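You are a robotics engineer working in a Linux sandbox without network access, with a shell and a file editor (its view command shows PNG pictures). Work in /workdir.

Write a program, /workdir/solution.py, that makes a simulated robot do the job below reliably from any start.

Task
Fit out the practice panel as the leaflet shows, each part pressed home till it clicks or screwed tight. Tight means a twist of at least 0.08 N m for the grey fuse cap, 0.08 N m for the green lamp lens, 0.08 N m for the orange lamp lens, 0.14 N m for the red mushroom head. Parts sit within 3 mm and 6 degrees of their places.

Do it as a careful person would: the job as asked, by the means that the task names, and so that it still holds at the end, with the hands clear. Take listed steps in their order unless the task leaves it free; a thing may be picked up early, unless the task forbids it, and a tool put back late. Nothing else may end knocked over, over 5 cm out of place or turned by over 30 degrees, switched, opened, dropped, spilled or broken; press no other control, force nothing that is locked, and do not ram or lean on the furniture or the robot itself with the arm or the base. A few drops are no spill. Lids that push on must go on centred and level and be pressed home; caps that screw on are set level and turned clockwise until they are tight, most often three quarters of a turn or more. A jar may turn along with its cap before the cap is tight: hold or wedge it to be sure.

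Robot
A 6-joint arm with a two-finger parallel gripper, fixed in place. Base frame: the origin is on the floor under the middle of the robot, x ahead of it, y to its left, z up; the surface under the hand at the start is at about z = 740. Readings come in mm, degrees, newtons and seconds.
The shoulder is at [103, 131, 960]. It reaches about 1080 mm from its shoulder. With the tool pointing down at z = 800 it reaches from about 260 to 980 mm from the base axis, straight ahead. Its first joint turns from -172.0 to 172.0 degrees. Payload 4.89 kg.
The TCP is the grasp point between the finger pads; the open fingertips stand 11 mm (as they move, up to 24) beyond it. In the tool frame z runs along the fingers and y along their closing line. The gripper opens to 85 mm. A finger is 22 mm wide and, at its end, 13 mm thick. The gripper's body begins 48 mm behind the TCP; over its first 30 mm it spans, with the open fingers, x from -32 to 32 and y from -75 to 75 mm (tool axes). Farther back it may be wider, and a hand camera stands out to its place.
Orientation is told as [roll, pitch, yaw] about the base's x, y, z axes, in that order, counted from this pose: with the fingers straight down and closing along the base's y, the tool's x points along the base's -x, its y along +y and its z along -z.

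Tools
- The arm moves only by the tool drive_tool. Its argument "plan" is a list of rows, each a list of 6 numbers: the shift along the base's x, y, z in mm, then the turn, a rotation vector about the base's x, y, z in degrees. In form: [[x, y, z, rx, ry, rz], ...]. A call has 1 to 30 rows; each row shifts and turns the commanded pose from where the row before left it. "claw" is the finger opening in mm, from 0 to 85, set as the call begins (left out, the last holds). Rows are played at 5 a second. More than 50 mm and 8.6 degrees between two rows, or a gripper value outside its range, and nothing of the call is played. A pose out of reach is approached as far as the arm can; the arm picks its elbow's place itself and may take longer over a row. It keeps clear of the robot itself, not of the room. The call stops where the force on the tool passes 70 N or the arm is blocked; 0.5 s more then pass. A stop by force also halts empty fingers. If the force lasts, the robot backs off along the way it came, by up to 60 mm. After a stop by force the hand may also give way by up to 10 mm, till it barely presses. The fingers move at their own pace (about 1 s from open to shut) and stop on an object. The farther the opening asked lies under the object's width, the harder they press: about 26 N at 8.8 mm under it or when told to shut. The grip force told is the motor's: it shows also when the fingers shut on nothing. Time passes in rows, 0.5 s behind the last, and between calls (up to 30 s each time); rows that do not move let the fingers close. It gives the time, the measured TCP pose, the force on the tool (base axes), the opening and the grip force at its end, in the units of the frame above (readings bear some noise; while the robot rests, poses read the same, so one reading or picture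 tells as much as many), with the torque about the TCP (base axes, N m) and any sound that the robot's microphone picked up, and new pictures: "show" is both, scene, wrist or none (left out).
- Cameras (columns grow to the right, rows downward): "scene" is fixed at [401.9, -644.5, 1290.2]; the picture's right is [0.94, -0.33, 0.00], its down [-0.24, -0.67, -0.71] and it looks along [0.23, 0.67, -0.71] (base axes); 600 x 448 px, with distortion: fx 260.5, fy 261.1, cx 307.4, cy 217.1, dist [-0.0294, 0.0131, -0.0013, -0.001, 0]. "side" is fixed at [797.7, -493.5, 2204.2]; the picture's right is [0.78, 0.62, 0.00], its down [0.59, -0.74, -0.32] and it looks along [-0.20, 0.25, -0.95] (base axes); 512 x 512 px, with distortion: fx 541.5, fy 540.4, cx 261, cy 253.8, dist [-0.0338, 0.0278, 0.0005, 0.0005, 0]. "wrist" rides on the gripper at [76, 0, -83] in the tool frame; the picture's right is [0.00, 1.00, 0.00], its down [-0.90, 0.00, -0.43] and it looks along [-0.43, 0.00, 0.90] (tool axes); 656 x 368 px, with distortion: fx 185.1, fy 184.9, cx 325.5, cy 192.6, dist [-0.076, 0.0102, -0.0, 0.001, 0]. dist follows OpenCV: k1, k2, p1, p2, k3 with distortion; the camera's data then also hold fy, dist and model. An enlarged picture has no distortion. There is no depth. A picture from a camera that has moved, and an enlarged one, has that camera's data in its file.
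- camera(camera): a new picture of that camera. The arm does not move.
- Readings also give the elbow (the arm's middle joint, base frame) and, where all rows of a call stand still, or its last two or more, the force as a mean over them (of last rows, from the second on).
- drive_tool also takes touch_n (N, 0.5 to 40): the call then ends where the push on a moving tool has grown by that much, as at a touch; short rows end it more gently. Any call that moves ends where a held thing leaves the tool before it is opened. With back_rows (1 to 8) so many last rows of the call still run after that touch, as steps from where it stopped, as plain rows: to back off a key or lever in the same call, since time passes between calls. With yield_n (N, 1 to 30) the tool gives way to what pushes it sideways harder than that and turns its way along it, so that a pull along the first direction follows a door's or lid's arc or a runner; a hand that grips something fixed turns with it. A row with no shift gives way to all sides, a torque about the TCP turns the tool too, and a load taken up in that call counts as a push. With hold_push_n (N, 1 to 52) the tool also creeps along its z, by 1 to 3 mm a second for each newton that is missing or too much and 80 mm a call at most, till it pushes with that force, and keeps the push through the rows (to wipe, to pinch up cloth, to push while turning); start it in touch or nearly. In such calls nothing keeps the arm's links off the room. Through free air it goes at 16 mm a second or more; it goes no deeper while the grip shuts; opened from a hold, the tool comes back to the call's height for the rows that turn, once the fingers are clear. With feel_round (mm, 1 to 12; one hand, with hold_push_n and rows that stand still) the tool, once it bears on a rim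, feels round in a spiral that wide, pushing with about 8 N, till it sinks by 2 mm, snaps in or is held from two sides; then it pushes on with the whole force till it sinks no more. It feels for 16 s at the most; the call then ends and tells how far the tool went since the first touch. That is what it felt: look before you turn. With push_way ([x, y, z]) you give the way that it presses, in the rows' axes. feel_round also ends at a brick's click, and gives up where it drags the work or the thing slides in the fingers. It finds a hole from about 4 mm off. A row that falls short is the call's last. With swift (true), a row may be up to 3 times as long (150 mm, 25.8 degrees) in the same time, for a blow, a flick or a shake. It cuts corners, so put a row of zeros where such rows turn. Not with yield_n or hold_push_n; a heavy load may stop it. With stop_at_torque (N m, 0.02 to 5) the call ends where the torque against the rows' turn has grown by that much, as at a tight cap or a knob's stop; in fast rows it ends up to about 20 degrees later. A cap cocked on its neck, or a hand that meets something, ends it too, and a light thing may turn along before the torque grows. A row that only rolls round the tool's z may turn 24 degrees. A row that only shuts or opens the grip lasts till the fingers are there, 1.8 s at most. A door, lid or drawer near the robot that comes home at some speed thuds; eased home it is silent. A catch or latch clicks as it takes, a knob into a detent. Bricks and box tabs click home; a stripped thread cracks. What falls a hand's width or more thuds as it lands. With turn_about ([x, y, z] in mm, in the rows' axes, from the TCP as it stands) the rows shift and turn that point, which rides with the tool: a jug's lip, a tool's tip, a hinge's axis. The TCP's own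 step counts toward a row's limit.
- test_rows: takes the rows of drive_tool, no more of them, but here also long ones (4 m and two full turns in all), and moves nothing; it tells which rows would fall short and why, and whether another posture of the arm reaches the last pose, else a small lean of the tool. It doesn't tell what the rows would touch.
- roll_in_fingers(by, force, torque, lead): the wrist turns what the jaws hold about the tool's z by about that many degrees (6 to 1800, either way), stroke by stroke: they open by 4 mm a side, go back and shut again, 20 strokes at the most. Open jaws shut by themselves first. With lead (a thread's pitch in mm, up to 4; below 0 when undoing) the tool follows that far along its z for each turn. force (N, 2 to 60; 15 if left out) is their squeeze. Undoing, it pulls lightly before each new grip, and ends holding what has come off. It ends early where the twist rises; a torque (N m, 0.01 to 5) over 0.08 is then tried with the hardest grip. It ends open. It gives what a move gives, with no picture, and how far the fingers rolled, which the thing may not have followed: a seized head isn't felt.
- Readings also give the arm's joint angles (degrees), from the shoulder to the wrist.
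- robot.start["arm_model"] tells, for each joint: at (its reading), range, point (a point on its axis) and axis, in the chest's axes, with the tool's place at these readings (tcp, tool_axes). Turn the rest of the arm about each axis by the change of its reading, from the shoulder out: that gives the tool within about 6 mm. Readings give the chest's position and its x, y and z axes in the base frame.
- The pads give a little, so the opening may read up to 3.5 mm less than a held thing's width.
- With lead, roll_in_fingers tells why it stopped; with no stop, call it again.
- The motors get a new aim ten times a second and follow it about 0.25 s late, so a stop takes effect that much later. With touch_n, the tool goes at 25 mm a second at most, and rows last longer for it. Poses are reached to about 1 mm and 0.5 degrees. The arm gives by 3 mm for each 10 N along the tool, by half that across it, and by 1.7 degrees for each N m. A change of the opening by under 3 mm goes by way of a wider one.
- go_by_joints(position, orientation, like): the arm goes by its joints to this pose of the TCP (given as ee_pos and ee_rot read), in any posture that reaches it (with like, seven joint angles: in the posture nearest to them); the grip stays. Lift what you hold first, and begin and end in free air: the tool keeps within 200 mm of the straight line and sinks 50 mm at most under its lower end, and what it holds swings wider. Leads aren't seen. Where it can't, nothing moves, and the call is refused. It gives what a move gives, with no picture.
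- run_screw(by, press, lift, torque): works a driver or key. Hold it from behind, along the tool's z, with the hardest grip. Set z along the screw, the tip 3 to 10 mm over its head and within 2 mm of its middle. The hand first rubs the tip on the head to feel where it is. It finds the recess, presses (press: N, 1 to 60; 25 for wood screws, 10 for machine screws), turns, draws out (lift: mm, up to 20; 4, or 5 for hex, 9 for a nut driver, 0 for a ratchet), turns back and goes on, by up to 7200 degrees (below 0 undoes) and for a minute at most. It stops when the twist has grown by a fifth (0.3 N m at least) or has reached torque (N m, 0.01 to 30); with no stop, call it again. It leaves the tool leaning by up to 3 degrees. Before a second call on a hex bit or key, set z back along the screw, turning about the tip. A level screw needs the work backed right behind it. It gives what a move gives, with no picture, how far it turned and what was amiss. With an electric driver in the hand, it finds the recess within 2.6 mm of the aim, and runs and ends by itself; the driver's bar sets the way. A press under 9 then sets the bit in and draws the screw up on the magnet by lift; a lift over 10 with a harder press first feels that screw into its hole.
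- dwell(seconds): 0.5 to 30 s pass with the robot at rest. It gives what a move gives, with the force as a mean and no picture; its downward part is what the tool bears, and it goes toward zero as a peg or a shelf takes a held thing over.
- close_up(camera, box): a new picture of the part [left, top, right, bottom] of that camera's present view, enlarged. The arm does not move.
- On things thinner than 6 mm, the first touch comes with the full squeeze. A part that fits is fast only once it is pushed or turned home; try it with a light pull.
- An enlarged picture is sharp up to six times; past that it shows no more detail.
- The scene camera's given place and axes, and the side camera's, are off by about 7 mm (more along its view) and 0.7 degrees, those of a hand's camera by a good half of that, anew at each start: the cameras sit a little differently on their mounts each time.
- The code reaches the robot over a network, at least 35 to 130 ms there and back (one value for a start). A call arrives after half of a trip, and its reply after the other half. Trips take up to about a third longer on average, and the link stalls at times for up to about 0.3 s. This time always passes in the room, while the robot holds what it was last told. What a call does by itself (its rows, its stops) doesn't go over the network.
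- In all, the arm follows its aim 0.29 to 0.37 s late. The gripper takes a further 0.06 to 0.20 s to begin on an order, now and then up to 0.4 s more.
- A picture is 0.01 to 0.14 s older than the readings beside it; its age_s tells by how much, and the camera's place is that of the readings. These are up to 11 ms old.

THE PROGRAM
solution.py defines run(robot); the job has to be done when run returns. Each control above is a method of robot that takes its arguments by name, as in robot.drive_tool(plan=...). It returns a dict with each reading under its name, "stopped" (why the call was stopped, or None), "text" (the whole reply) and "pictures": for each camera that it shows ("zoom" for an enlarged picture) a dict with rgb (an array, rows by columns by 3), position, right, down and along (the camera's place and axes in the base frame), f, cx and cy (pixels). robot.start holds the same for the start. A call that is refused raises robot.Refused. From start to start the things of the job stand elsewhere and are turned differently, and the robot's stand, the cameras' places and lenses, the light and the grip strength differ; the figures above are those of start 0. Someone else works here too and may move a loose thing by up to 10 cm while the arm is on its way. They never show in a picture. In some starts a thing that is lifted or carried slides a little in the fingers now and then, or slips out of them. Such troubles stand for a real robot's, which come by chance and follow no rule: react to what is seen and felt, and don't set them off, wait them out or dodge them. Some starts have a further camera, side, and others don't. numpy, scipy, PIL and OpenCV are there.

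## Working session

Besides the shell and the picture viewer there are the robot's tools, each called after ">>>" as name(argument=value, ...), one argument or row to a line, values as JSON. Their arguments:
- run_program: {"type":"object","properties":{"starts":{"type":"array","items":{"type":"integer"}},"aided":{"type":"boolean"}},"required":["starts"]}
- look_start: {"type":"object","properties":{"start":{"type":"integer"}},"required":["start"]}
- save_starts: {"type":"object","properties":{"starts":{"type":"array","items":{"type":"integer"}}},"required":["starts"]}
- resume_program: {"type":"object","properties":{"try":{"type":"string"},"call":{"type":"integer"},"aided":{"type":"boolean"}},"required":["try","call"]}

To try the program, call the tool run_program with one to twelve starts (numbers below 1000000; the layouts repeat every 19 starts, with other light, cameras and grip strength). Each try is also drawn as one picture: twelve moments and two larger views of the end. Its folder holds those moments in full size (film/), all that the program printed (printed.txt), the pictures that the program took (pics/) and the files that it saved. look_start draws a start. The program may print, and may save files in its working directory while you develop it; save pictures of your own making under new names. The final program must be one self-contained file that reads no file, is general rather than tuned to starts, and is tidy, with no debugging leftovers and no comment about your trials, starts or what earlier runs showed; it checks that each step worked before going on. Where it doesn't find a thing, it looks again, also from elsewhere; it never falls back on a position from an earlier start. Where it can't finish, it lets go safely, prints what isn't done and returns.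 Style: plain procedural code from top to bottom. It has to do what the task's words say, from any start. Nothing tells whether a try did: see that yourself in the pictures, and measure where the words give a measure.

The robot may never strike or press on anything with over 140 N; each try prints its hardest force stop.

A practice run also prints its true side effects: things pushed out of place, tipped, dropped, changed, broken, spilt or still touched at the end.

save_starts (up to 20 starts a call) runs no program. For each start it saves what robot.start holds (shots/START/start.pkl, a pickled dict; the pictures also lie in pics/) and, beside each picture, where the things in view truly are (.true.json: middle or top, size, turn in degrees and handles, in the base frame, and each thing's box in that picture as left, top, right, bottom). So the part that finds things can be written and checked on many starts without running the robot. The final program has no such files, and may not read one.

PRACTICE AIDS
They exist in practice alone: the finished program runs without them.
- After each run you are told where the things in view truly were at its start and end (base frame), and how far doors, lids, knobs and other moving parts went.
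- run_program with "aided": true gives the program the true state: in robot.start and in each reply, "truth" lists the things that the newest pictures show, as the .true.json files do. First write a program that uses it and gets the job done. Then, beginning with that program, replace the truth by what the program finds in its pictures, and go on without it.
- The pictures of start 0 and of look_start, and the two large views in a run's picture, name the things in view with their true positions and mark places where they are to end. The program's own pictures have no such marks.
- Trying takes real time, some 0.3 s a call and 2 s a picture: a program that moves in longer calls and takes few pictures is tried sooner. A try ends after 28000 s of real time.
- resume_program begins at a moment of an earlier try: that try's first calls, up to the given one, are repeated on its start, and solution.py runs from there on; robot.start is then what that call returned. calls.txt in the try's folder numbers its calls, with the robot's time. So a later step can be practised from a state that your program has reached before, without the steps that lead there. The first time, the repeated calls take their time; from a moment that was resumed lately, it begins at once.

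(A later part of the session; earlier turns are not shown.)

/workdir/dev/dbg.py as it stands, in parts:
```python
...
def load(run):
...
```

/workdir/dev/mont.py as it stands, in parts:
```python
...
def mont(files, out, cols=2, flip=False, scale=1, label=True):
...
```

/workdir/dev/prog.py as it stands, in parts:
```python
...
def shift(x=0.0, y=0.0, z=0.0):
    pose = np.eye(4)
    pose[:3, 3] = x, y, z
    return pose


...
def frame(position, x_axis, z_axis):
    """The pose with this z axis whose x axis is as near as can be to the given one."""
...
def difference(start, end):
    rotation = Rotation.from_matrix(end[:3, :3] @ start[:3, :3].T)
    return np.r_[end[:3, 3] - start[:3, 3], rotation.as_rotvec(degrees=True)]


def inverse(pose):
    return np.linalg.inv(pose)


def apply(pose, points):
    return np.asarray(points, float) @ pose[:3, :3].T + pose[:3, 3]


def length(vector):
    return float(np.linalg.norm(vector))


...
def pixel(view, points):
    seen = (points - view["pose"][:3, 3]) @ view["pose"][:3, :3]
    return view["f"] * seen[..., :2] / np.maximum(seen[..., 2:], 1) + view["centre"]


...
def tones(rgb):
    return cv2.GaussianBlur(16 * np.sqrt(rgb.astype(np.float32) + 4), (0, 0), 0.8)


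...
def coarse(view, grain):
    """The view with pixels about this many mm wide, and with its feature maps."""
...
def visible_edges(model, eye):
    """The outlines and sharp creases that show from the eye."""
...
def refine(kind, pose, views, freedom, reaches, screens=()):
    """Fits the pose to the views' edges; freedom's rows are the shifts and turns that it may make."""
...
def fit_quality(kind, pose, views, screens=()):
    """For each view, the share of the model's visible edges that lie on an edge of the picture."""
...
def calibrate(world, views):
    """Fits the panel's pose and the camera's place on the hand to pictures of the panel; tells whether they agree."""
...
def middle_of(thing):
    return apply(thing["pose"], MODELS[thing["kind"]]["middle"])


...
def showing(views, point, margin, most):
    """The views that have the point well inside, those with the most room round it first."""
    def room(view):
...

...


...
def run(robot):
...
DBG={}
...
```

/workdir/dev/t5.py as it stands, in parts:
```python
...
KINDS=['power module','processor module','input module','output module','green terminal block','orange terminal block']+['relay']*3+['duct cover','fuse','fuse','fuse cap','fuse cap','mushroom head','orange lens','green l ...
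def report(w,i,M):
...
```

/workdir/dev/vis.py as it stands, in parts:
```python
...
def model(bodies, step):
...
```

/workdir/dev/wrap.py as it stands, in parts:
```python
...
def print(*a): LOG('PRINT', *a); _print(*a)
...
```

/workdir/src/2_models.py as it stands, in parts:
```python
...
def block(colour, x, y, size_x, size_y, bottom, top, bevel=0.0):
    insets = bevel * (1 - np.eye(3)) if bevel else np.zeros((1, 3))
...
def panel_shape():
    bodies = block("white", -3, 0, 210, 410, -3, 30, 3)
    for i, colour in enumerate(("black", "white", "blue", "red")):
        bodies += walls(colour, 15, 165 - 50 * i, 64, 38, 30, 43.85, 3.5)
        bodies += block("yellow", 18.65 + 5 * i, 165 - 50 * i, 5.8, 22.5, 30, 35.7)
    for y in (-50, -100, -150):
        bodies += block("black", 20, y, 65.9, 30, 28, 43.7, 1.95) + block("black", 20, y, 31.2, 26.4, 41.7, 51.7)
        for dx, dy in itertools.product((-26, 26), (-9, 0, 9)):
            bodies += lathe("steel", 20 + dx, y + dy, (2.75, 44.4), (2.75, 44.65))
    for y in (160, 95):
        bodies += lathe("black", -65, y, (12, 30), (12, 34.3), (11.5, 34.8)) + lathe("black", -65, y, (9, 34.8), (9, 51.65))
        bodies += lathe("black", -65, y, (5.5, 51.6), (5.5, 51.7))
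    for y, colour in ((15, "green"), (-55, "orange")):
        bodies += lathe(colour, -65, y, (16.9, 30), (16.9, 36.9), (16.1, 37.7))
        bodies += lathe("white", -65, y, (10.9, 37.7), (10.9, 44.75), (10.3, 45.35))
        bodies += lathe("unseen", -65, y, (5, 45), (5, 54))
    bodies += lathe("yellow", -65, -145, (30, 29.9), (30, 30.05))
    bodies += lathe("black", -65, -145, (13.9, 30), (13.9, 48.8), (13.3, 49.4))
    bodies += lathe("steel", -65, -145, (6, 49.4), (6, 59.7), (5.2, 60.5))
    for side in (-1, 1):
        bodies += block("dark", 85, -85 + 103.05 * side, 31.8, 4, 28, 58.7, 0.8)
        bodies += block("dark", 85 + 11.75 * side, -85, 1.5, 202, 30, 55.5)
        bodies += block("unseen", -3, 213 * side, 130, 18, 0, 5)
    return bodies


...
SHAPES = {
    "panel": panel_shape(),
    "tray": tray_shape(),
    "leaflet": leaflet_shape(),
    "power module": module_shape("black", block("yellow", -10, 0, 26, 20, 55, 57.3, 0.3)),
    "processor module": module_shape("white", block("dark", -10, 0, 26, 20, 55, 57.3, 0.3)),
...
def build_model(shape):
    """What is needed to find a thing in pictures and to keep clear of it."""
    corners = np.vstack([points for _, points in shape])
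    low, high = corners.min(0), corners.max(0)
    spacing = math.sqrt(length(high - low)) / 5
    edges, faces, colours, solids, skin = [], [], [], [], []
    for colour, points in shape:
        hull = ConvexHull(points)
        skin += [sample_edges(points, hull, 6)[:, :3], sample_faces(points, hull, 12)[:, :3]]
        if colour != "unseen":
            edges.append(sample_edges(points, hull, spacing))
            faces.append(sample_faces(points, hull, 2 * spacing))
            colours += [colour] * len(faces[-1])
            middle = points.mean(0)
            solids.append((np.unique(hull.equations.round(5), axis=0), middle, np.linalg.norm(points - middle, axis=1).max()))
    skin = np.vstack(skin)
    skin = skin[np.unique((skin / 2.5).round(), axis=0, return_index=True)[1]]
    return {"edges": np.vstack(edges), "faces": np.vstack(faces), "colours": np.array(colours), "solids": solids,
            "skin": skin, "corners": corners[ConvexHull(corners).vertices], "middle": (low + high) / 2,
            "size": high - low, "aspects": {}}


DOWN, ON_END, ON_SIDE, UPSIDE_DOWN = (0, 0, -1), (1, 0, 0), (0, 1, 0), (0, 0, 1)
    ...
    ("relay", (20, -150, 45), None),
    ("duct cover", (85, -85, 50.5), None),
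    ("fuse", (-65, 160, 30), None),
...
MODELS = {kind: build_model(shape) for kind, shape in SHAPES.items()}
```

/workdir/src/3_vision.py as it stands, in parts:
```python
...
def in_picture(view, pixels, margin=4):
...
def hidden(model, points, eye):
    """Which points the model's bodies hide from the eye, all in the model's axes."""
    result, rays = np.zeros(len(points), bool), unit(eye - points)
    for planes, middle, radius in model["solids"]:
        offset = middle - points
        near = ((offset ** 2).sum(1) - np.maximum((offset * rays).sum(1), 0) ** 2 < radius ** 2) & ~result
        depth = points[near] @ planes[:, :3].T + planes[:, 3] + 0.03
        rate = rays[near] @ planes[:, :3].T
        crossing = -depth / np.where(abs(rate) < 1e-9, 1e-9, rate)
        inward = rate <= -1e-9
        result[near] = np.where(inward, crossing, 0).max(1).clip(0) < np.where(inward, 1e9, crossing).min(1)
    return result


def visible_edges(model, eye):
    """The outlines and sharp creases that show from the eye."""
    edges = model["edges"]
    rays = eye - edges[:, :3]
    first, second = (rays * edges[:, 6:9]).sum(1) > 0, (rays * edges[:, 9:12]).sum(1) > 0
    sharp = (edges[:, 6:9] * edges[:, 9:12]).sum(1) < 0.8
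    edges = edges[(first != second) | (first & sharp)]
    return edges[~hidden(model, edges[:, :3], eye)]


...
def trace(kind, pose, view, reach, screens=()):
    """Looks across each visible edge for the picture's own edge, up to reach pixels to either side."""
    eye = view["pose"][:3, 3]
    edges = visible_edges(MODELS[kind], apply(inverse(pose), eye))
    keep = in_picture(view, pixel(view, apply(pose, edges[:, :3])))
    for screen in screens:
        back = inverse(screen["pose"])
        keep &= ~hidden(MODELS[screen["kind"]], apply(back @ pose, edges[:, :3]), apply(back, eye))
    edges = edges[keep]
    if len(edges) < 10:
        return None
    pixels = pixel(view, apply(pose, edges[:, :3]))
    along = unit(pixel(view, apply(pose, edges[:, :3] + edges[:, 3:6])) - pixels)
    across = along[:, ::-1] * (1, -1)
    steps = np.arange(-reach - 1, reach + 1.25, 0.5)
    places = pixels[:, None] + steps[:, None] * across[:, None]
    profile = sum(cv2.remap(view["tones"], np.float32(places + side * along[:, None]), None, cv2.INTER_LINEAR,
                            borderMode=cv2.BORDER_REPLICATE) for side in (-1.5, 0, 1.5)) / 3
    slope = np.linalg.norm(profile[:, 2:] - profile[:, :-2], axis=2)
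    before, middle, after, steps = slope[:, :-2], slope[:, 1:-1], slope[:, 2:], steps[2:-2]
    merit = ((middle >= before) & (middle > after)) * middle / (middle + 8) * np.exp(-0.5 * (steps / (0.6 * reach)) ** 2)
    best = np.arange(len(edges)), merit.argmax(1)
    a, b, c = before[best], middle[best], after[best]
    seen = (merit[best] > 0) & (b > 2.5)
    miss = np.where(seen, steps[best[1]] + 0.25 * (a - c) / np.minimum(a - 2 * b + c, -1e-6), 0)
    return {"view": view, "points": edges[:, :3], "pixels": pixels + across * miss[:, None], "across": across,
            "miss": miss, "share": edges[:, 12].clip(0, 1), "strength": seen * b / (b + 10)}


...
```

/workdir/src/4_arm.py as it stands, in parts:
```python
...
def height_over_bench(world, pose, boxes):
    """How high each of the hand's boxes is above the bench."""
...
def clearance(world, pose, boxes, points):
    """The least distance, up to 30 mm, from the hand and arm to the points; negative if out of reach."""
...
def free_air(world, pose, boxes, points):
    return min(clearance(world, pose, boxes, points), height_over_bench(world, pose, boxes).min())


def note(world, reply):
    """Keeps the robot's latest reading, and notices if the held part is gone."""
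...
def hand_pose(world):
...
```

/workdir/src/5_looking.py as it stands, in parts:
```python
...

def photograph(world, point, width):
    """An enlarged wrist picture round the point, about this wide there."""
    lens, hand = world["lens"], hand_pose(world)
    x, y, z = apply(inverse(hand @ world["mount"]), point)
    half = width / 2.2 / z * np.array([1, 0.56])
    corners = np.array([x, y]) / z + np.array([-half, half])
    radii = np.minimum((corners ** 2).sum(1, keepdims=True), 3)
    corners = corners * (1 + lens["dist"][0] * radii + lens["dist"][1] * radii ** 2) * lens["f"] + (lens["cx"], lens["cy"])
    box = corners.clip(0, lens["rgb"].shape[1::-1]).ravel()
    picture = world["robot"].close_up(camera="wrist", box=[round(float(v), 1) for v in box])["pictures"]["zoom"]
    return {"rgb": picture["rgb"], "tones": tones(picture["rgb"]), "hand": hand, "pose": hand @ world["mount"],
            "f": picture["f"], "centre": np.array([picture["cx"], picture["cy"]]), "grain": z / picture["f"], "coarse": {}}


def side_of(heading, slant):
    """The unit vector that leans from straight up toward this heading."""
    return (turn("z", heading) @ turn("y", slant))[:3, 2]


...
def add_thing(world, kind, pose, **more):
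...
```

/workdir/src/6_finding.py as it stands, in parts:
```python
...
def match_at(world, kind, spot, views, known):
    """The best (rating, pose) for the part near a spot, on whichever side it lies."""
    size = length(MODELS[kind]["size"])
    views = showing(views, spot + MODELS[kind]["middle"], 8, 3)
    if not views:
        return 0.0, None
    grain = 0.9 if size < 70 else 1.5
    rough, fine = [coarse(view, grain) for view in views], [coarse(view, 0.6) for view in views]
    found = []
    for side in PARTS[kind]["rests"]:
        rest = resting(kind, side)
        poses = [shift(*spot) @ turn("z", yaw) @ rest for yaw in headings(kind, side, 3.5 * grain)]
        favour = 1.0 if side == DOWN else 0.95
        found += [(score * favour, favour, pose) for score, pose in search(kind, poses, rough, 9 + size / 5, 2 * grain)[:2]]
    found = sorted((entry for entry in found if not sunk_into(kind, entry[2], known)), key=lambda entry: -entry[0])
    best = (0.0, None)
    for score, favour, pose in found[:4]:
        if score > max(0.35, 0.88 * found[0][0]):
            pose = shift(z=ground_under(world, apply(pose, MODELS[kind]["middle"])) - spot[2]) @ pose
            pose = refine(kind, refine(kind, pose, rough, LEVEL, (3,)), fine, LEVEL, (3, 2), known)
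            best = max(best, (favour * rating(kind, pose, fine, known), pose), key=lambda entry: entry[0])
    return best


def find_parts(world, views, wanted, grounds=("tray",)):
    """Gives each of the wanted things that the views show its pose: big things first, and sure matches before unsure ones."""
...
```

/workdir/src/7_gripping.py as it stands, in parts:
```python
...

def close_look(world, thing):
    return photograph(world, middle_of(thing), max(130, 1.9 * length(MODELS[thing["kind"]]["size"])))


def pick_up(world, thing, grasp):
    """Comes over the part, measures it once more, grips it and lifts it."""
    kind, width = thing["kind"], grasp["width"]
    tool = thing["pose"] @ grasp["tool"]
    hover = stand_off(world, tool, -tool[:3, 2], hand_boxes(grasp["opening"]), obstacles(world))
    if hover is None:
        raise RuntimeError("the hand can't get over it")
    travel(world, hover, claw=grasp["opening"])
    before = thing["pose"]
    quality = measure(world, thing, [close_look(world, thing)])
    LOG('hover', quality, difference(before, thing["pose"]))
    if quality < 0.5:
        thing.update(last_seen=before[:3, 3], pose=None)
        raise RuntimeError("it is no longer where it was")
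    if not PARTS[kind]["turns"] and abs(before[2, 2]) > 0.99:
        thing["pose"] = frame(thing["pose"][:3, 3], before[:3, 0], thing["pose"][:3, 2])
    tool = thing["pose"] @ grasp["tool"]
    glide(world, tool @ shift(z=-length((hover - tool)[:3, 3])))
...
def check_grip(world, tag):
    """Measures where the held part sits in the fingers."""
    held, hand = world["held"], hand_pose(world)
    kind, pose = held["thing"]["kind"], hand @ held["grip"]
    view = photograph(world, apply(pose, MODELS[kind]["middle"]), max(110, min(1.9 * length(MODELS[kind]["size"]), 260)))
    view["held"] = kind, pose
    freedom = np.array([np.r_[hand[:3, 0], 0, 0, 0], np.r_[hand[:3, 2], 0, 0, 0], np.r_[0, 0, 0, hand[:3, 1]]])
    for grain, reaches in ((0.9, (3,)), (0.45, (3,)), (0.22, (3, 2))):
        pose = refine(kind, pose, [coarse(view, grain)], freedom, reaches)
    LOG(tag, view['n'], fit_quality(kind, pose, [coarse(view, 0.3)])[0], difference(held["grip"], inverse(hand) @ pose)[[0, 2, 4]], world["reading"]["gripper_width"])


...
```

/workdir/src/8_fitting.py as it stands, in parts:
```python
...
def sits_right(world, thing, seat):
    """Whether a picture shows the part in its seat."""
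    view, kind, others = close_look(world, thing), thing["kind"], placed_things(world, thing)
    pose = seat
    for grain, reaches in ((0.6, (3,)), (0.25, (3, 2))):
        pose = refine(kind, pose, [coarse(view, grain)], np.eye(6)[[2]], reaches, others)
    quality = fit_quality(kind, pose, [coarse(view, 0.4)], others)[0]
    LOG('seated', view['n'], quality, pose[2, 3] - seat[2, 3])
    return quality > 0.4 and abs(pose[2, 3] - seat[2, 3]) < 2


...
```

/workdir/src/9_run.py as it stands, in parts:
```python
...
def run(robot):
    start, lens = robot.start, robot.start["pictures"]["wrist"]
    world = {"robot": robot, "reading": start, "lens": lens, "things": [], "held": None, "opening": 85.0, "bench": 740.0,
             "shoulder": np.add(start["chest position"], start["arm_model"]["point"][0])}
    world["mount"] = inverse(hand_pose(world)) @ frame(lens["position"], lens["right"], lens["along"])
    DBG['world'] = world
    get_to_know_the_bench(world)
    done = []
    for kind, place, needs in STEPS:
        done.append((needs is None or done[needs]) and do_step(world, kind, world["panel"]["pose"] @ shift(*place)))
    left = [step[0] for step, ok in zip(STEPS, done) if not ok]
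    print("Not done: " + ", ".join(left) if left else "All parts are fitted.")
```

View /tmp/a.png

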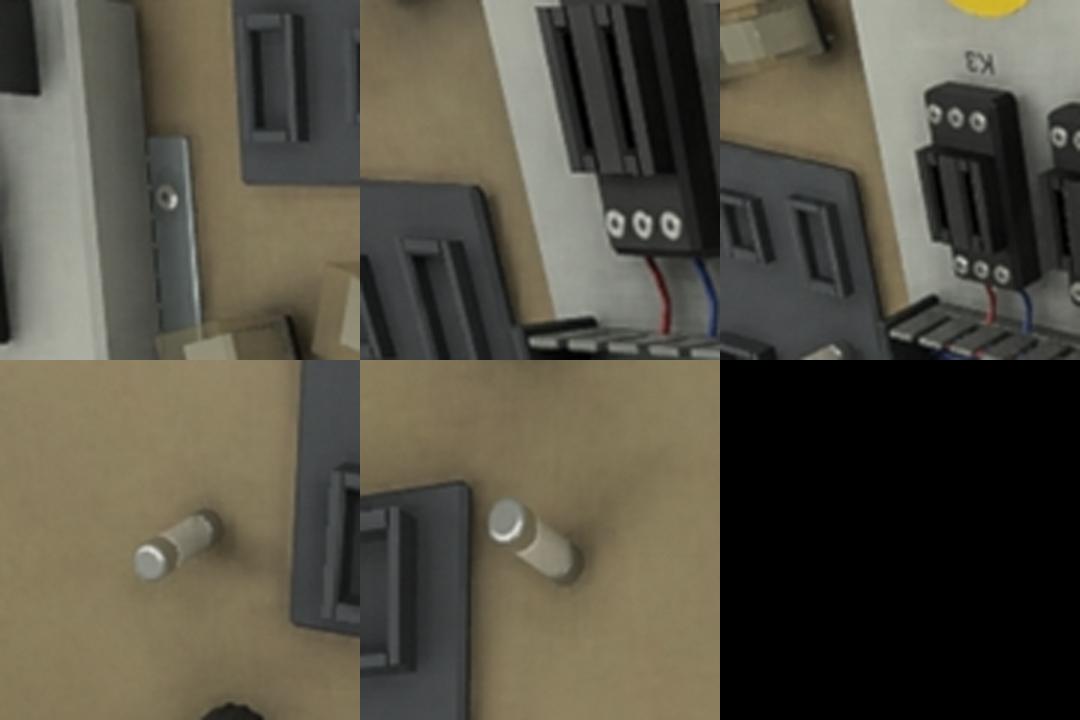

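```bash
cd /workdir; python3 - <<'E'
def sub(f,*pairs):
    f='src/'+f; s=open(f).read()
    for a,b in zip(pairs[::2],pairs[1::2]):
        assert s.count(a)==1,(f,a,s.count(a)); s=s.replace(a,b)
    open(f,'w').write(s)
open('dev/sub.py','w').write('''def sub(f,*pairs):
    f='/workdir/src/'+f; s=open(f).read()
    for a,b in zip(pairs[::2],pairs[1::2]):
        assert s.count(a)==1,(f,a,s.count(a)); s=s.replace(a,b)
    open(f,'w').write(s)
''')
s=open('src/5_looking.py').read()
a=s.index('def photograph'); b=s.index('def side_of')
s=s[:a]+'''def camera_pose(picture):
    return frame(picture["position"], np.array(picture["right"]), np.array(picture["along"]))


def photograph(world, points, width):
    """An enlarged wrist picture that takes in the points and is at least this wide at their distance."""
    note(world, world["robot"].dwell(seconds=0.6))
    lens = world["lens"]
    seen = apply(inverse(hand_pose(world) @ world["mount"]), np.atleast_2d(points))
    flat, distance = seen[:, :2] / np.maximum(seen[:, 2:], 20), seen[:, 2].mean()
    shape = np.array([1, 0.56])
    half = shape * max(width / 2.2 / distance, *(0.6 * np.ptp(flat, axis=0) / shape))
    corners = (flat.min(0) + flat.max(0)) / 2 + np.array([-half, half])
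    radii = np.minimum((corners ** 2).sum(1, keepdims=True), 3)
    corners = corners * (1 + lens["dist"][0] * radii + lens["dist"][1] * radii ** 2) * lens["f"] + (lens["cx"], lens["cy"])
    box = corners.clip(0, lens["rgb"].shape[1::-1]).ravel()
    picture = world["robot"].close_up(camera="wrist", box=[round(float(v), 1) for v in box])["pictures"]["zoom"]
    hand = camera_pose(picture) @ inverse(world["given mount"])
    return {"rgb": picture["rgb"], "tones": tones(picture["rgb"]), "hand": hand, "pose": hand @ world["mount"], "f": picture["f"],
            "centre": np.array([picture["cx"], picture["cy"]]), "grain": distance / picture["f"], "coarse": {}}


def close_look(world, kind, pose):
    return photograph(world, apply(pose, MODELS[kind]["corners"]), 120)


'''+s[b:]
open('src/5_looking.py','w').write(s)
sub('9_run.py','''    world["mount"] = inverse(hand_pose(world)) @ frame(lens["position"], lens["right"], lens["along"])''','''    world["mount"] = world["given mount"] = inverse(hand_pose(world)) @ camera_pose(lens)''')
sub('7_gripping.py','''def close_look(world, thing):
    return photograph(world, middle_of(thing), max(130, 1.9 * length(MODELS[thing["kind"]]["size"])))


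''','','[close_look(world, thing)]','[close_look(world, kind, before)]',
'''photograph(world, apply(pose, MODELS[kind]["middle"]), max(110, min(1.9 * length(MODELS[kind]["size"]), 260)))''','close_look(world, kind, pose)')
sub('8_fitting.py','close_look(world, thing), thing["kind"]','close_look(world, thing["kind"], seat), thing["kind"]')
sub('4_arm.py','''    return min(clearance(world, pose, boxes, points), height_over_bench(world, pose, boxes).min())''','''    """The room round the hand, counting on a part to stand anywhere on the bench."""
    return min(clearance(world, pose, boxes, points), height_over_bench(world, pose, boxes).min() - 48)''')
sub('2_models.py','block("unseen", -3, 213 * side, 130, 18, 0, 5)','block("steel", -3, 213 * side, 130, 18, -3, 3)')
E
cat > dev/t8.py <<'E'
from t5 import *
D=load('012_start3'); w=D['world']; ims=[]
P=w['panel']['pose']
for v in D['views'][2:9]:
  for p in ((-3,213,0),(-3,-213,0)):
    if showing([v],apply(P,p),20,1): 
        im=v['rgb'][...,::-1].copy(); im=cv2.resize(im,None,fx=2,fy=2)
        for b in SHAPES['panel']:
            if b[0]=='steel' and len(b[1])==8:
                for u in pixel(v,apply(P,b[1])): cv2.circle(im,tuple(np.int32(u*2+.5).tolist()),2,(255,0,255),-1)
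        u=(2*pixel(v,apply(P,p))).astype(int); ims.append(np.pad(im,((330,330),(330,330),(0,0)))[u[1]:u[1]+660,u[0]:u[0]+660])
print(len(ims))
D=load('012_start0'); w=D['world']; v=D['views'][72]; im=v['rgb'][...,::-1].copy(); P=w['panel']['pose']@shift(85,-85,50.5)
E=visible_edges(MODELS['duct cover'],apply(inverse(P),v['pose'][:3,3]))
for u in pixel(v,apply(P,E[:,:3])): cv2.circle(im,tuple(np.int32(u.round()).tolist()),0,(255,0,255),-1)
ims=ims[:3]+[cv2.resize(im[:220,220:440],None,fx=3,fy=3,interpolation=cv2.INTER_NEAREST)]
mont(ims,'/tmp/a.png',2)
E
python3 dev/t8.py
```

```text
1
```

View /tmp/a.png

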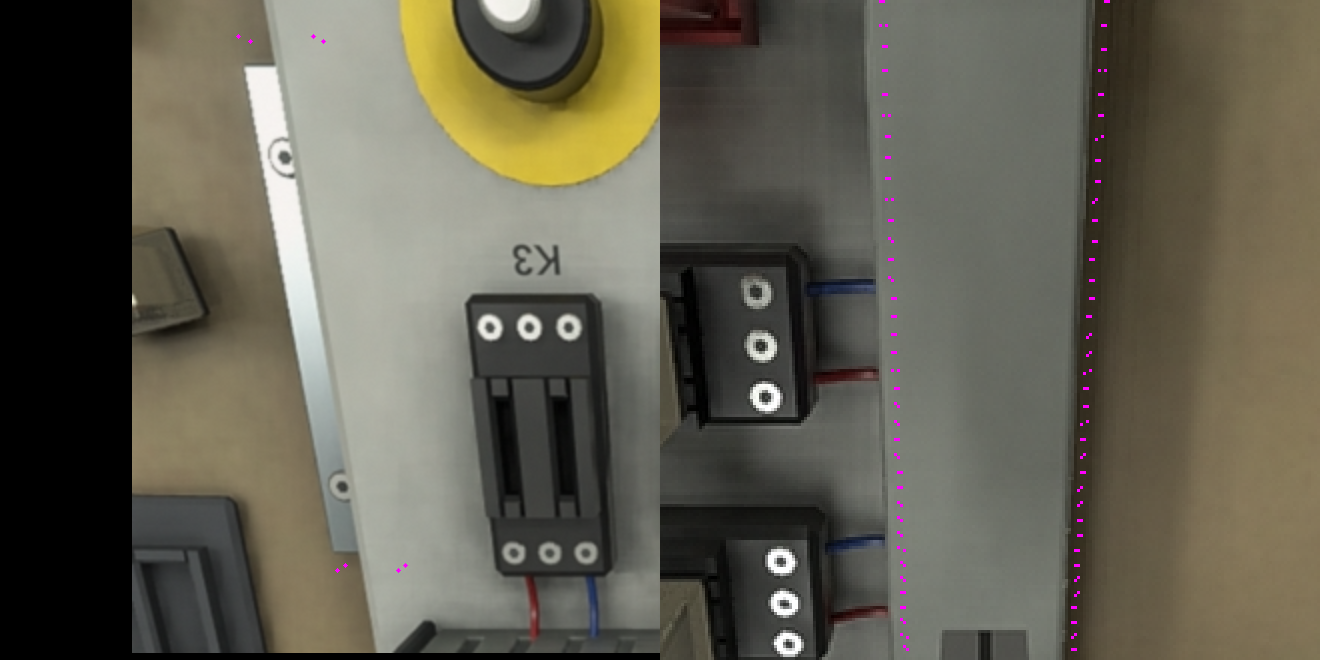

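```bash
cd /workdir; cat > dev/t8.py <<'E'
from t5 import *
import json
ims=[]
for r in ('012_start3','012_start0'):
    D=load(r); w=D['world']; P=w['panel']['pose']
    J=sorted(glob.glob(f'runs/{r}/pics/*zoom.json'))
    cp=lambda n:(lambda j:frame(np.array(j['position']),np.array(j['right']),np.array(j['along'])))(json.load(open(J[n])))
    m0=inverse(D['views'][0]['hand'])@cp(0)
    for v in D['views']: v['hand']=cp(v['n'])@inverse(m0); v['pose']=v['hand']@m0
    w['mount']=m0; n1=D['survey'][0]['n']; q=calibrate(w,D['views'][2:n1]); P=w['panel']['pose']
    print(np.round(q,2),difference(np.eye(4),P),difference(np.eye(4),inverse(m0)@w['mount']))
    for v in D['views']: v['pose']=v['hand']@w['mount']
    seat=P@shift(85,-85,50.5); V=[v for v in D['views'][72:] if showing([v],apply(seat,(0,0,9)),10,1)]
    for v in V[:3]:
        p=seat
        for g in (1.0,.5): p=refine('duct cover',p,[coarse(v,g)],np.array([np.r_[P[:3,0],0,0,0]]),(4,2))
        print(v['n'],(inverse(P)@p)[:3,3],fit_quality('duct cover',p,[v]))
    if r[-1]=='3':
      for v in D['views'][2:n1]:
        if showing([v],apply(P,(85,-85,55)),15,1):
            g=np.dstack(np.meshgrid(np.arange(-200,30,.2),np.arange(60,110,.2))[::-1]); pts=np.dstack([g,np.full(g.shape[:2],55.5)])
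            im=cv2.remap(v['rgb'][...,::-1],np.float32(pixel(v,apply(P,pts))),None,cv2.INTER_CUBIC)
            for x in (72.5,97.5): im[int((x-60)*5),::6]=(255,0,255)
            for y in (-186,16): im[::6,int((y+200)*5)]=(255,0,255)
            ims.append(im)
mont(ims[:4],'/tmp/a.png',1)
E
python3 dev/t8.py
```

```text
[0.8  0.69 0.41 0.75 0.5  0.32 0.35] [483.07 454.26 743.14   0.     0.    44.6 ] [-0.48  2.06  5.78 -0.06  0.16  0.31]
72 [ 82.47 -85.    50.5 ] [0.4314199310824254]
[0.82 0.72 0.74 0.55 0.39 0.69] [511.8   29.58 741.12   0.     0.    -0.11] [ -0.73   3.98 -12.63  -0.2    0.03  -0.07]
72 [ 82.98 -85.    50.5 ] [0.45204603908779173]Traceback (most recent call last):
  File "/workdir/dev/t8.py", line 26, in <module>
    mont(ims[:4],'/tmp/a.png',1)
    ~~~~^^^^^^^^^^^^^^^^^^^^^^^^
  File "/workdir/dev/mont.py", line 4, in mont
    h=max(i.shape[0] for i in ims); w=max(i.shape[1] for i in ims)
ValueError: max() iterable argument is empty
```

View /tmp/a.png

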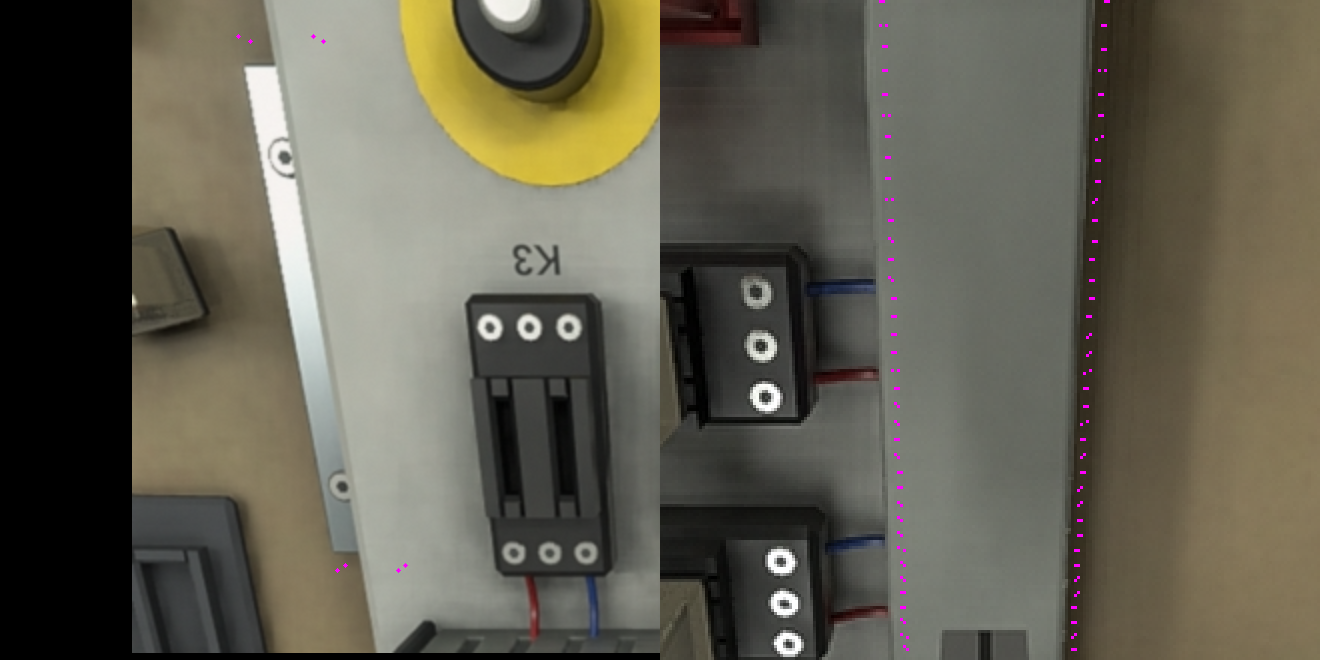

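```bash
cd /workdir; cat > dev/t8.py <<'E'
from t5 import *
import json
ims=[]
for r in ('012_start3','012_start0'):
    D=load(r); w=D['world']; P=w['panel']['pose']
    seat=P@shift(85,-85,50.5); v=D['views'][72]; p=seat
    for g in (1.0,.5): p=refine('duct cover',p,[coarse(v,g)],np.array([np.r_[P[:3,0],0,0,0]]),(4,2))
    print(v['n'],(inverse(P)@p)[:3,3],fit_quality('duct cover',p,[v]))
    for v in showing(D['survey'],apply(P,(85,-85,55)),15,2):
        g=np.dstack(np.meshgrid(np.arange(-200,30,.2),np.arange(60,110,.2))[::-1]); pts=np.dstack([g,np.full(g.shape[:2],55.5)])
        im=cv2.remap(v['rgb'][...,::-1],np.float32(pixel(v,apply(P,pts))),None,cv2.INTER_CUBIC)
        for x in (72.5,97.5): im[int((x-60)*5),::6]=(255,0,255)
        for y in (-186,16): im[::6,int((y+200)*5)]=(255,0,255)
        ims.append(im)
mont(ims[:4],'/tmp/a.png',1)
E
python3 dev/t8.py; grep -n "85\b\|83" dev/f[4-7].py | head -8 | cut -c1-200
```

```text
72 [ 82.88 -85.    50.5 ] [0.4296655387944204]
72 [ 82.86 -85.    50.5 ] [0.45375988462382416]
dev/f6.py:17:tp=[p for t,p,_ in log if t=='tray']; c=np.array([back(tp[2],*q,746) for q in ((1428,385),(1818,387),(1834,730),(1407,728))]); print(c.round(1)); c0=c.mean(0)
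dev/f6.py:34:print('leaf bottom',back(p,0,283,740),back(p,655,338,740), back(loadpic('runs/004_start0/pics/003_zoom.png'),1205,370,740))
dev/f7.py:19:    print('fit',i,(p['position']-s['ee_pos']-R@[76,0,-83]).round(1),Rot.from_matrix((R@X0).T@mkview(p)['told'][:3,:3]).as_rotvec(degrees=True).round(2),p['cx'],p['cy'],p['dist'][:2])
```

View /tmp/a.png

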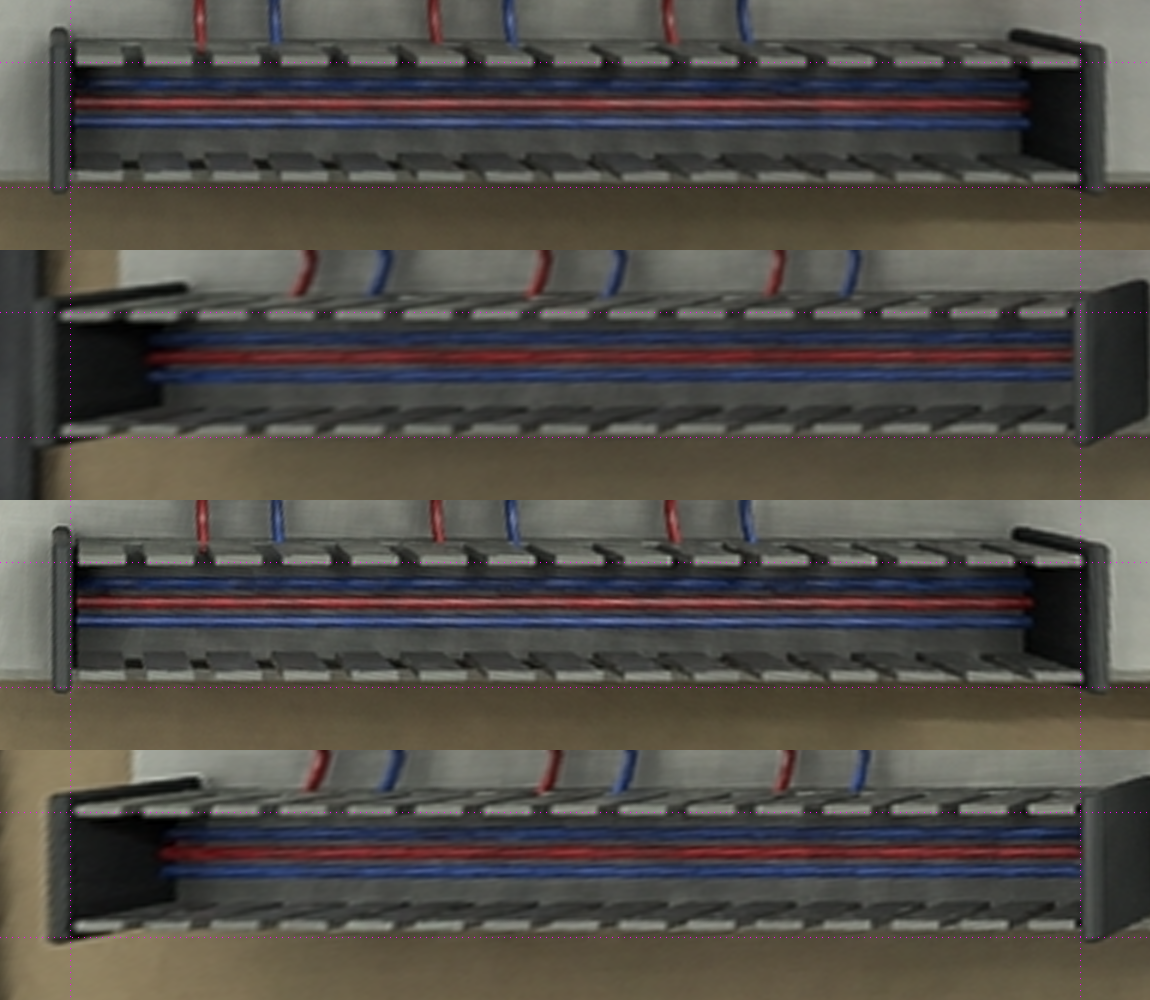

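```bash
cd /workdir; python3 - <<'E'
import sys; sys.path.insert(0,'dev')
from sub import sub
sub('2_models.py','block("dark", 85, -85 + 103','block("dark", 83, -85 + 103','block("dark", 85 + 11.75','block("dark", 83 + 11.75','(85, -85, 50.5)','(83, -85, 50.5)',
'block("steel", -3, 213 * side, 130, 18, -3, 3)','block("unseen", -3, 212 * side, 122, 20, 0, 6)',
'''    edges, faces, colours, solids, skin = [], [], [], [], []''','''    edges, faces, colours, solids, screens, skin = [], [], [], [], [], []''',
'''        if colour != "unseen":
''','''        middle = points.mean(0)
        solids.append((np.unique(hull.equations.round(5), axis=0), middle, np.linalg.norm(points - middle, axis=1).max()))
        if colour != "unseen":
''','''            middle = points.mean(0)
            solids.append((np.unique(hull.equations.round(5), axis=0), middle, np.linalg.norm(points - middle, axis=1).max()))
    skin''','''            screens.append(solids[-1])
    skin''','''"solids": solids,
            "skin": skin, "corners": corners[ConvexHull(corners).vertices], "middle": (low + high) / 2,
            "size": high - low, "aspects": {}}''','''"solids": solids,
            "screens": screens, "skin": skin, "corners": corners[ConvexHull(corners).vertices],
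            "middle": (low + high) / 2, "size": high - low, "aspects": {}}''')
sub('3_vision.py','in model["solids"]:','in model["screens"]:',
'''def visible_edges(''','''def hidden_by(things, points, view):
    """Which points the things hide from the view."""
    result = np.zeros(len(points), bool)
    for thing in things:
        back = inverse(thing["pose"])
        result |= hidden(MODELS[thing["kind"]], apply(back, points), apply(back, view["pose"][:3, 3]))
    return result


def visible_edges(''',
'''    eye = view["pose"][:3, 3]
    edges = visible_edges(MODELS[kind], apply(inverse(pose), eye))
    keep = in_picture(view, pixel(view, apply(pose, edges[:, :3])))
    for screen in screens:
        back = inverse(screen["pose"])
        keep &= ~hidden(MODELS[screen["kind"]], apply(back @ pose, edges[:, :3]), apply(back, eye))
    edges = edges[keep]
''','''    edges = visible_edges(MODELS[kind], apply(inverse(pose), view["pose"][:3, 3]))
    points = apply(pose, edges[:, :3])
    edges = edges[in_picture(view, pixel(view, points)) & ~hidden_by(screens, points, view)]
''')
sub('6_finding.py','''    views = showing(views, spot + MODELS[kind]["middle"], 8, 3)
''','''    middle = spot + MODELS[kind]["middle"]
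    views = [view for view in showing(views, middle, 8, 6) if not hidden_by(known, middle[None], view)[0]][:3]
''','''favour = 1.0 if side == DOWN else 0.95''','''favour = (1.0 if side == DOWN else 0.95) * (1.0 if len(views) > 1 else 0.85)''',
'''        if score > max(0.35,''','''        if score > max(0.33,''')
sub('5_looking.py','''    note(world, world["robot"].dwell(seconds=0.6))
''','''    h0 = hand_pose(world)
    note(world, world["robot"].dwell(seconds=1))
''','''    hand = camera_pose(picture) @ inverse(world["given mount"])
''','''    hand = camera_pose(picture) @ inverse(world["given mount"])
    DBG.setdefault('creep', []).append((difference(h0, hand_pose(world)), difference(hand_pose(world), hand)))
''')
sub('7_gripping.py','''    before = thing["pose"]
''','''    before = thing["pose"]
''')
E
sh dev/mk.sh; cat > dev/t8.py <<'E'
from t5 import *
D=load('012_start3'); w=D['world']; w['things']=[t for t in D['first'] if t['kind'] in ('panel','leaflet')]; t=time.time()
M=find_parts(w,D['survey'],[add_thing(w,k,None) for k in ['tray']+KINDS]); report(w,3,M); print(time.time()-t)
E
python3 dev/t8.py
```

```text
1522 solution.py
  power module 11 ['0.64 e0.7 y1 up1']  [(0.28, -122, 933)]
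  processor mo 16 ['0.74 e1.0 y1 up1']  [(0.38, 319, 783), (0.37, 315, 794)]
  input module 5 ['0.71 e1.2 y-1 up1']  []
  output modul 6 ['0.75 e1.2 y0 up1']  [(0.28, 520, 237), (0.27, 520, 238)]
  green termin 1 ['0.68 e1.0 y-0 up1']  []
  orange termi 3 ['0.67 e0.5 y99 up0']  []
  relay 29 ['0.66 e1.0 y-2 up1', '0.63 e0.4 y-2 up1', '0.62 e1.0 y-1 up1']  [(0.37, 682, 348)]
  duct cover 7 ['0.84 e-1.0 y0 up1']  [(0.42, 368, 1294), (0.24, 371, 1210)]
  fuse 18 ['0.70 e1.0 y0 up1', '0.68 e0.9 y0 up1']  [(0.5, 576, 755), (0.46, 615, 795)]
  fuse cap 9 ['0.75 e0.8 y0 up1', '0.71 e1.3 y0 up1']  [(0.45, 732, 949), (0.33, -133, 951)]
  mushroom hea 1 ['0.76 e0.7 y0 up1']  []
  orange lens 4 ['0.67 e0.9 y0 up1']  [(0.49, 836, 395), (0.48, 835, 395)]
  green lens 2 ['0.77 e1.3 y0 up1']  [(0.5, 615, 210)]
113.41987442970276
```

>>> run_program(
  starts=[1,2,4,5,6,8,9,11],
)

```text
start 1: the simulator could not run this start; take another

start 2: the program did not end by itself; ended at 151 s after 81 calls; force stops 0; side effects: none; picture: runs/013_start2/film.png
truly, at the start (base frame, mm): white fuse middle [778.0, -5.0, 759.0], turned 16.0 degrees; white fuse middle [806.0, -339.0, 759.0], turned 123.0 degrees; black power module middle [564.0, 431.0, 769.0], turned -68.0 degrees; white processor module middle [910.0, 408.0, 769.0], turned 166.0 degrees; blue input module middle [546.0, 539.0, 772.0], turned -68.0 degrees; red output module middle [643.0, 421.0, 772.0], turned 155.0 degrees; green terminal block middle [814.0, -387.0, 752.0], turned 62.0 degrees; orange terminal block middle [479.0, -96.0, 752.0], turned 160.0 degrees; clear relay middle [607.0, -183.0, 750.0], turned 68.0 degrees; clear relay middle [489.0, -365.0, 760.0], turned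 -140.0 degrees; clear relay middle [611.0, -424.0, 760.0], turned -13.0 degrees; grey fuse cap middle [714.0, -360.0, 754.0], turned 30.0 degrees; grey fuse cap middle [548.0, -154.0, 754.0], turned -19.0 degrees; green lamp lens middle [488.0, -159.0, 751.0], turned 72.0 degrees; orange lamp lens middle [484.0, 11.0, 751.0], turned -88.0 degrees; red mushroom head middle [494.0, -236.0, 754.0], turned 122.0 degrees
truly, at the end (base frame, mm): white fuse middle [778.0, -5.0, 759.0], turned 16.0 degrees; white fuse middle [806.0, -339.0, 759.0], turned 123.0 degrees; black power module middle [564.0, 431.0, 769.0], turned -68.0 degrees; white processor module middle [910.0, 408.0, 769.0], turned 166.0 degrees; blue input module middle [546.0, 539.0, 772.0], turned -68.0 degrees; red output module middle [643.0, 421.0, 772.0], turned 155.0 degrees; green terminal block middle [814.0, -387.0, 752.0], turned 62.0 degrees; orange terminal block middle [479.0, -96.0, 752.0], turned 160.0 degrees; clear relay middle [607.0, -183.0, 750.0], turned 68.0 degrees; clear relay middle [489.0, -365.0, 760.0], turned -140.0 degrees; clear relay middle [611.0, -424.0, 760.0], turned -13.0 degrees; grey fuse cap middle [714.0, -360.0, 754.0], turned 30.0 degrees; grey fuse cap middle [548.0, -154.0, 754.0], turned -19.0 degrees; green lamp lens middle [488.0, -159.0, 751.0], turned 72.0 degrees; orange lamp lens middle [484.0, 11.0, 751.0], turned -88.0 degrees; red mushroom head middle [494.0, -236.0, 754.0], turned 122.0 degrees

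start 4: the simulator could not run this start; take another

start 5: the simulator could not run this start; take another

start 6: the simulator could not run this start; take another

start 8: the simulator could not run this start; take another

start 9: the simulator could not run this start; take another

start 11: the simulator could not run this start; take another
```

```bash
cd /workdir; ls -d runs/013*; for d in runs/013*; do echo $d $(ls $d | tr '\n' ' ') $(ls $d/pics 2>/dev/null| wc -l); cut -c1-160 $d/log.txt 2>/dev/null | head -3; tail -3 $d/printed.txt 2>/dev/null; done; free -m; df -h /workdir /tmp | cat; dmesg 2>/dev/null | tail -5; ps aux --sort=-rss | head -5 | cut -c1-200; cat /sys/fs/cgroup/memory.max /sys/fs/cgroup/memory.events /sys/fs/cgroup/memory.peak 2>/dev/null
```

```text
runs/013_start1
runs/013_start11
runs/013_start2
runs/013_start4
runs/013_start5
runs/013_start6
runs/013_start8
runs/013_start9
runs/013_start1 log.txt pics printed.txt solution.py 60
46s c27 p9 cal [0.81 0.75 0.74 0.75 0.60 0.59 0.65] [564.30 -19.82 739.99 0.00 0.00 0.07] [-1.42 1.95 0.42 -0.04 0.44 -0.16]
46s c27 p9 leaflet [272.77 66.49 1.52 0.00 0.00 2.29]
runs/013_start11 log.txt pics printed.txt solution.py 60
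46s c27 p9 cal [0.79 0.71 0.69 0.74 0.67 0.56 0.51] [713.49 31.01 739.79 0.00 0.00 0.05] [2.24 1.82 2.04 -0.42 0.27 -0.21]
46s c27 p9 leaflet [191.20 -6.42 0.38 0.00 0.00 -2.93]
runs/013_start2 calls.txt film film.png log.txt pics printed.txt solution.py 60
46s c27 p9 cal [0.82 0.78 0.71 0.75 0.63 0.55 0.41] [612.24 130.33 739.93 0.00 0.00 0.16] [1.14 1.42 4.07 -0.33 0.35 -0.22]
46s c27 p9 leaflet [270.96 9.90 -0.75 0.00 0.00 3.69]
runs/013_start4 log.txt pics printed.txt solution.py 58
40s c24 p8 cal [0.80 0.76 0.74 0.56 0.68 0.77] [513.22 28.36 739.92 0.00 0.00 -0.01] [0.55 -1.26 -1.47 -0.24 -0.06 0.09]
40s c24 p8 leaflet [271.55 35.41 1.67 0.00 0.00 -2.97]
runs/013_start5 log.txt pics printed.txt solution.py 62
53s c30 p10 cal [0.77 0.70 0.68 0.72 0.60 0.57 0.66] [613.50 81.11 740.06 0.00 0.00 0.05] [-1.06 0.55 -3.96 -0.52 0.15 0.25]
53s c30 p10 leaflet [266.46 -123.47 4.96 0.00 0.00 3.37]
runs/013_start6 log.txt pics printed.txt solution.py 58
42s c24 p8 cal [0.77 0.72 0.73 0.26 0.29 0.25] [511.77 128.04 744.82 0.00 0.00 -0.67] [-5.07 1.28 -5.78 -0.35 -0.08 0.82]
42s c24 p8 leaflet [292.73 0.05 6.43 0.00 0.00 3.42]
runs/013_start8 log.txt pics printed.txt solution.py 60
44s c27 p9 cal [0.79 0.74 0.66 0.74 0.66 0.68 0.76] [612.36 29.27 740.19 0.00 0.00 -0.07] [2.38 -1.74 8.84 0.45 -0.36 0.17]
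44s c27 p9 leaflet [245.10 -23.48 -8.91 0.00 0.00 1.10]
runs/013_start9 log.txt pics printed.txt solution.py 60
48s c27 p9 cal [0.81 0.73 0.71 0.72 0.58 0.66 0.79] [712.49 -19.14 740.14 0.00 0.00 -0.11] [-0.09 2.60 -3.00 -0.08 0.47 0.04]
48s c27 p9 leaflet [292.30 48.99 6.14 0.00 0.00 -4.01]
               total        used        free      shared  buff/cache   available
Mem:            3987         329        3710          13         142        3657
Swap:              0           0           0
Filesystem      Size  Used Avail Use% Mounted on
/dev/vda        252G  1.8G   80G   3% /
/dev/vda        252G  1.8G   80G   3% /
USER       PID %CPU %MEM    VSZ   RSS TTY      STAT START   TIME COMMAND
root         1  0.4  0.3  68584 13972 ?        S<Ll 07:00   0:41 /process_api --firecracker-init --addr 0.0.0.0:2024 --max-ws-buffer-size 32768 --block-local-connections --log-vsock-port 5002 --contro
agent     5305  0.0  0.1   7112  4232 ?        R    09:30   0:00 ps aux --sort=-rss
agent     5307  0.0  0.0   7696  3404 ?        S    09:30   0:00 cut -c1-200
```

```bash
cd /workdir; cat > dev/t8.py <<'E'
import resource
def mem(t): print(t,resource.getrusage(0).ru_maxrss//1024,'MB',round(time.process_time()),'s')
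from t5 import *
mem('import')
D=pickle.load(open('runs/012_start3/dbg.pkl','rb')); pics=sorted(glob.glob('runs/012_start3/pics/*zoom.png'))
for v in D['survey']: v['rgb']=cv2.imread(pics[v['n']])[...,::-1].copy(); v['tones']=tones(v['rgb']); v['coarse']={}
w=D['world']; w['things']=[t for t in D['first'] if t['kind'] in ('panel','leaflet')]; t=time.time()
mem('loaded'); print([round(v['grain'],2) for v in D['survey']])
import cProfile,pstats
cProfile.run("M=find_parts(w,D['survey'],[add_thing(w,k,None) for k in ['tray']+KINDS])",'/tmp/p'); mem('found')
pstats.Stats('/tmp/p').sort_stats('cumtime').print_stats('prog',22)
E
python3 dev/t8.py | cut -c1-150 | grep -v "^$"
```

```text
import 96 MB 4 s
loaded 165 MB 4 s
[np.float64(0.8), np.float64(0.79), np.float64(0.79), np.float64(0.79), np.float64(0.79), np.float64(0.79), np.float64(0.79), np.float64(0.8), np.floa
found 639 MB 152 s
Mon Dec 21 09:33:43 2026    /tmp/p
         16190026 function calls (16186510 primitive calls) in 148.277 seconds
   Ordered by: cumulative time
   List reduced from 332 to 57 due to restriction <'prog'>
   List reduced from 57 to 22 due to restriction <22>
   ncalls  tottime  percall  cumtime  percall filename:lineno(function)
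        1    0.008    0.008  148.277  148.277 /workdir/dev/prog.py:1030(find_parts)
      115    0.266    0.002  141.759    1.233 /workdir/dev/prog.py:1005(match_at)
      450    1.292    0.003   84.431    0.188 /workdir/dev/prog.py:462(search)
    41212   19.735    0.000   80.506    0.002 /workdir/dev/prog.py:445(agreement)
    22011   22.939    0.001   36.721    0.002 /workdir/dev/prog.py:395(hidden)
      310    0.028    0.000   31.668    0.102 /workdir/dev/prog.py:504(refine)
     1584    1.063    0.001   26.913    0.017 /workdir/dev/prog.py:473(trace)
     1953    0.266    0.000   25.253    0.013 /workdir/dev/prog.py:409(hidden_by)
     1653    0.016    0.000   18.392    0.011 /workdir/dev/prog.py:507(<genexpr>)
    41212    2.511    0.000   17.430    0.000 /workdir/dev/prog.py:428(aspect)
      155    0.164    0.001   12.424    0.080 /workdir/dev/prog.py:982(rating)
   220070    9.109    0.000    9.109    0.000 /workdir/dev/prog.py:335(pixel)
     4351    1.021    0.000    8.694    0.002 /workdir/dev/prog.py:418(visible_edges)
      155    0.023    0.000    8.610    0.056 /workdir/dev/prog.py:518(fit_quality)
    13891    0.441    0.000    7.141    0.001 /workdir/dev/prog.py:509(errors)
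   292373    5.685    0.000    5.935    0.000 /workdir/dev/prog.py:69(apply)
    67378    0.338    0.000    5.931    0.000 /workdir/dev/prog.py:65(inverse)
     1692    0.594    0.000    5.871    0.003 /workdir/dev/prog.py:533(covered)
      824    0.013    0.000    5.589    0.007 /workdir/dev/prog.py:385(coarse)
       52    2.726    0.052    5.281    0.102 /workdir/dev/prog.py:369(feature_maps)
    35568    0.818    0.000    4.435    0.000 /workdir/dev/prog.py:498(misses)
       14    0.075    0.005    4.273    0.305 /workdir/dev/prog.py:952(spots_for)
```

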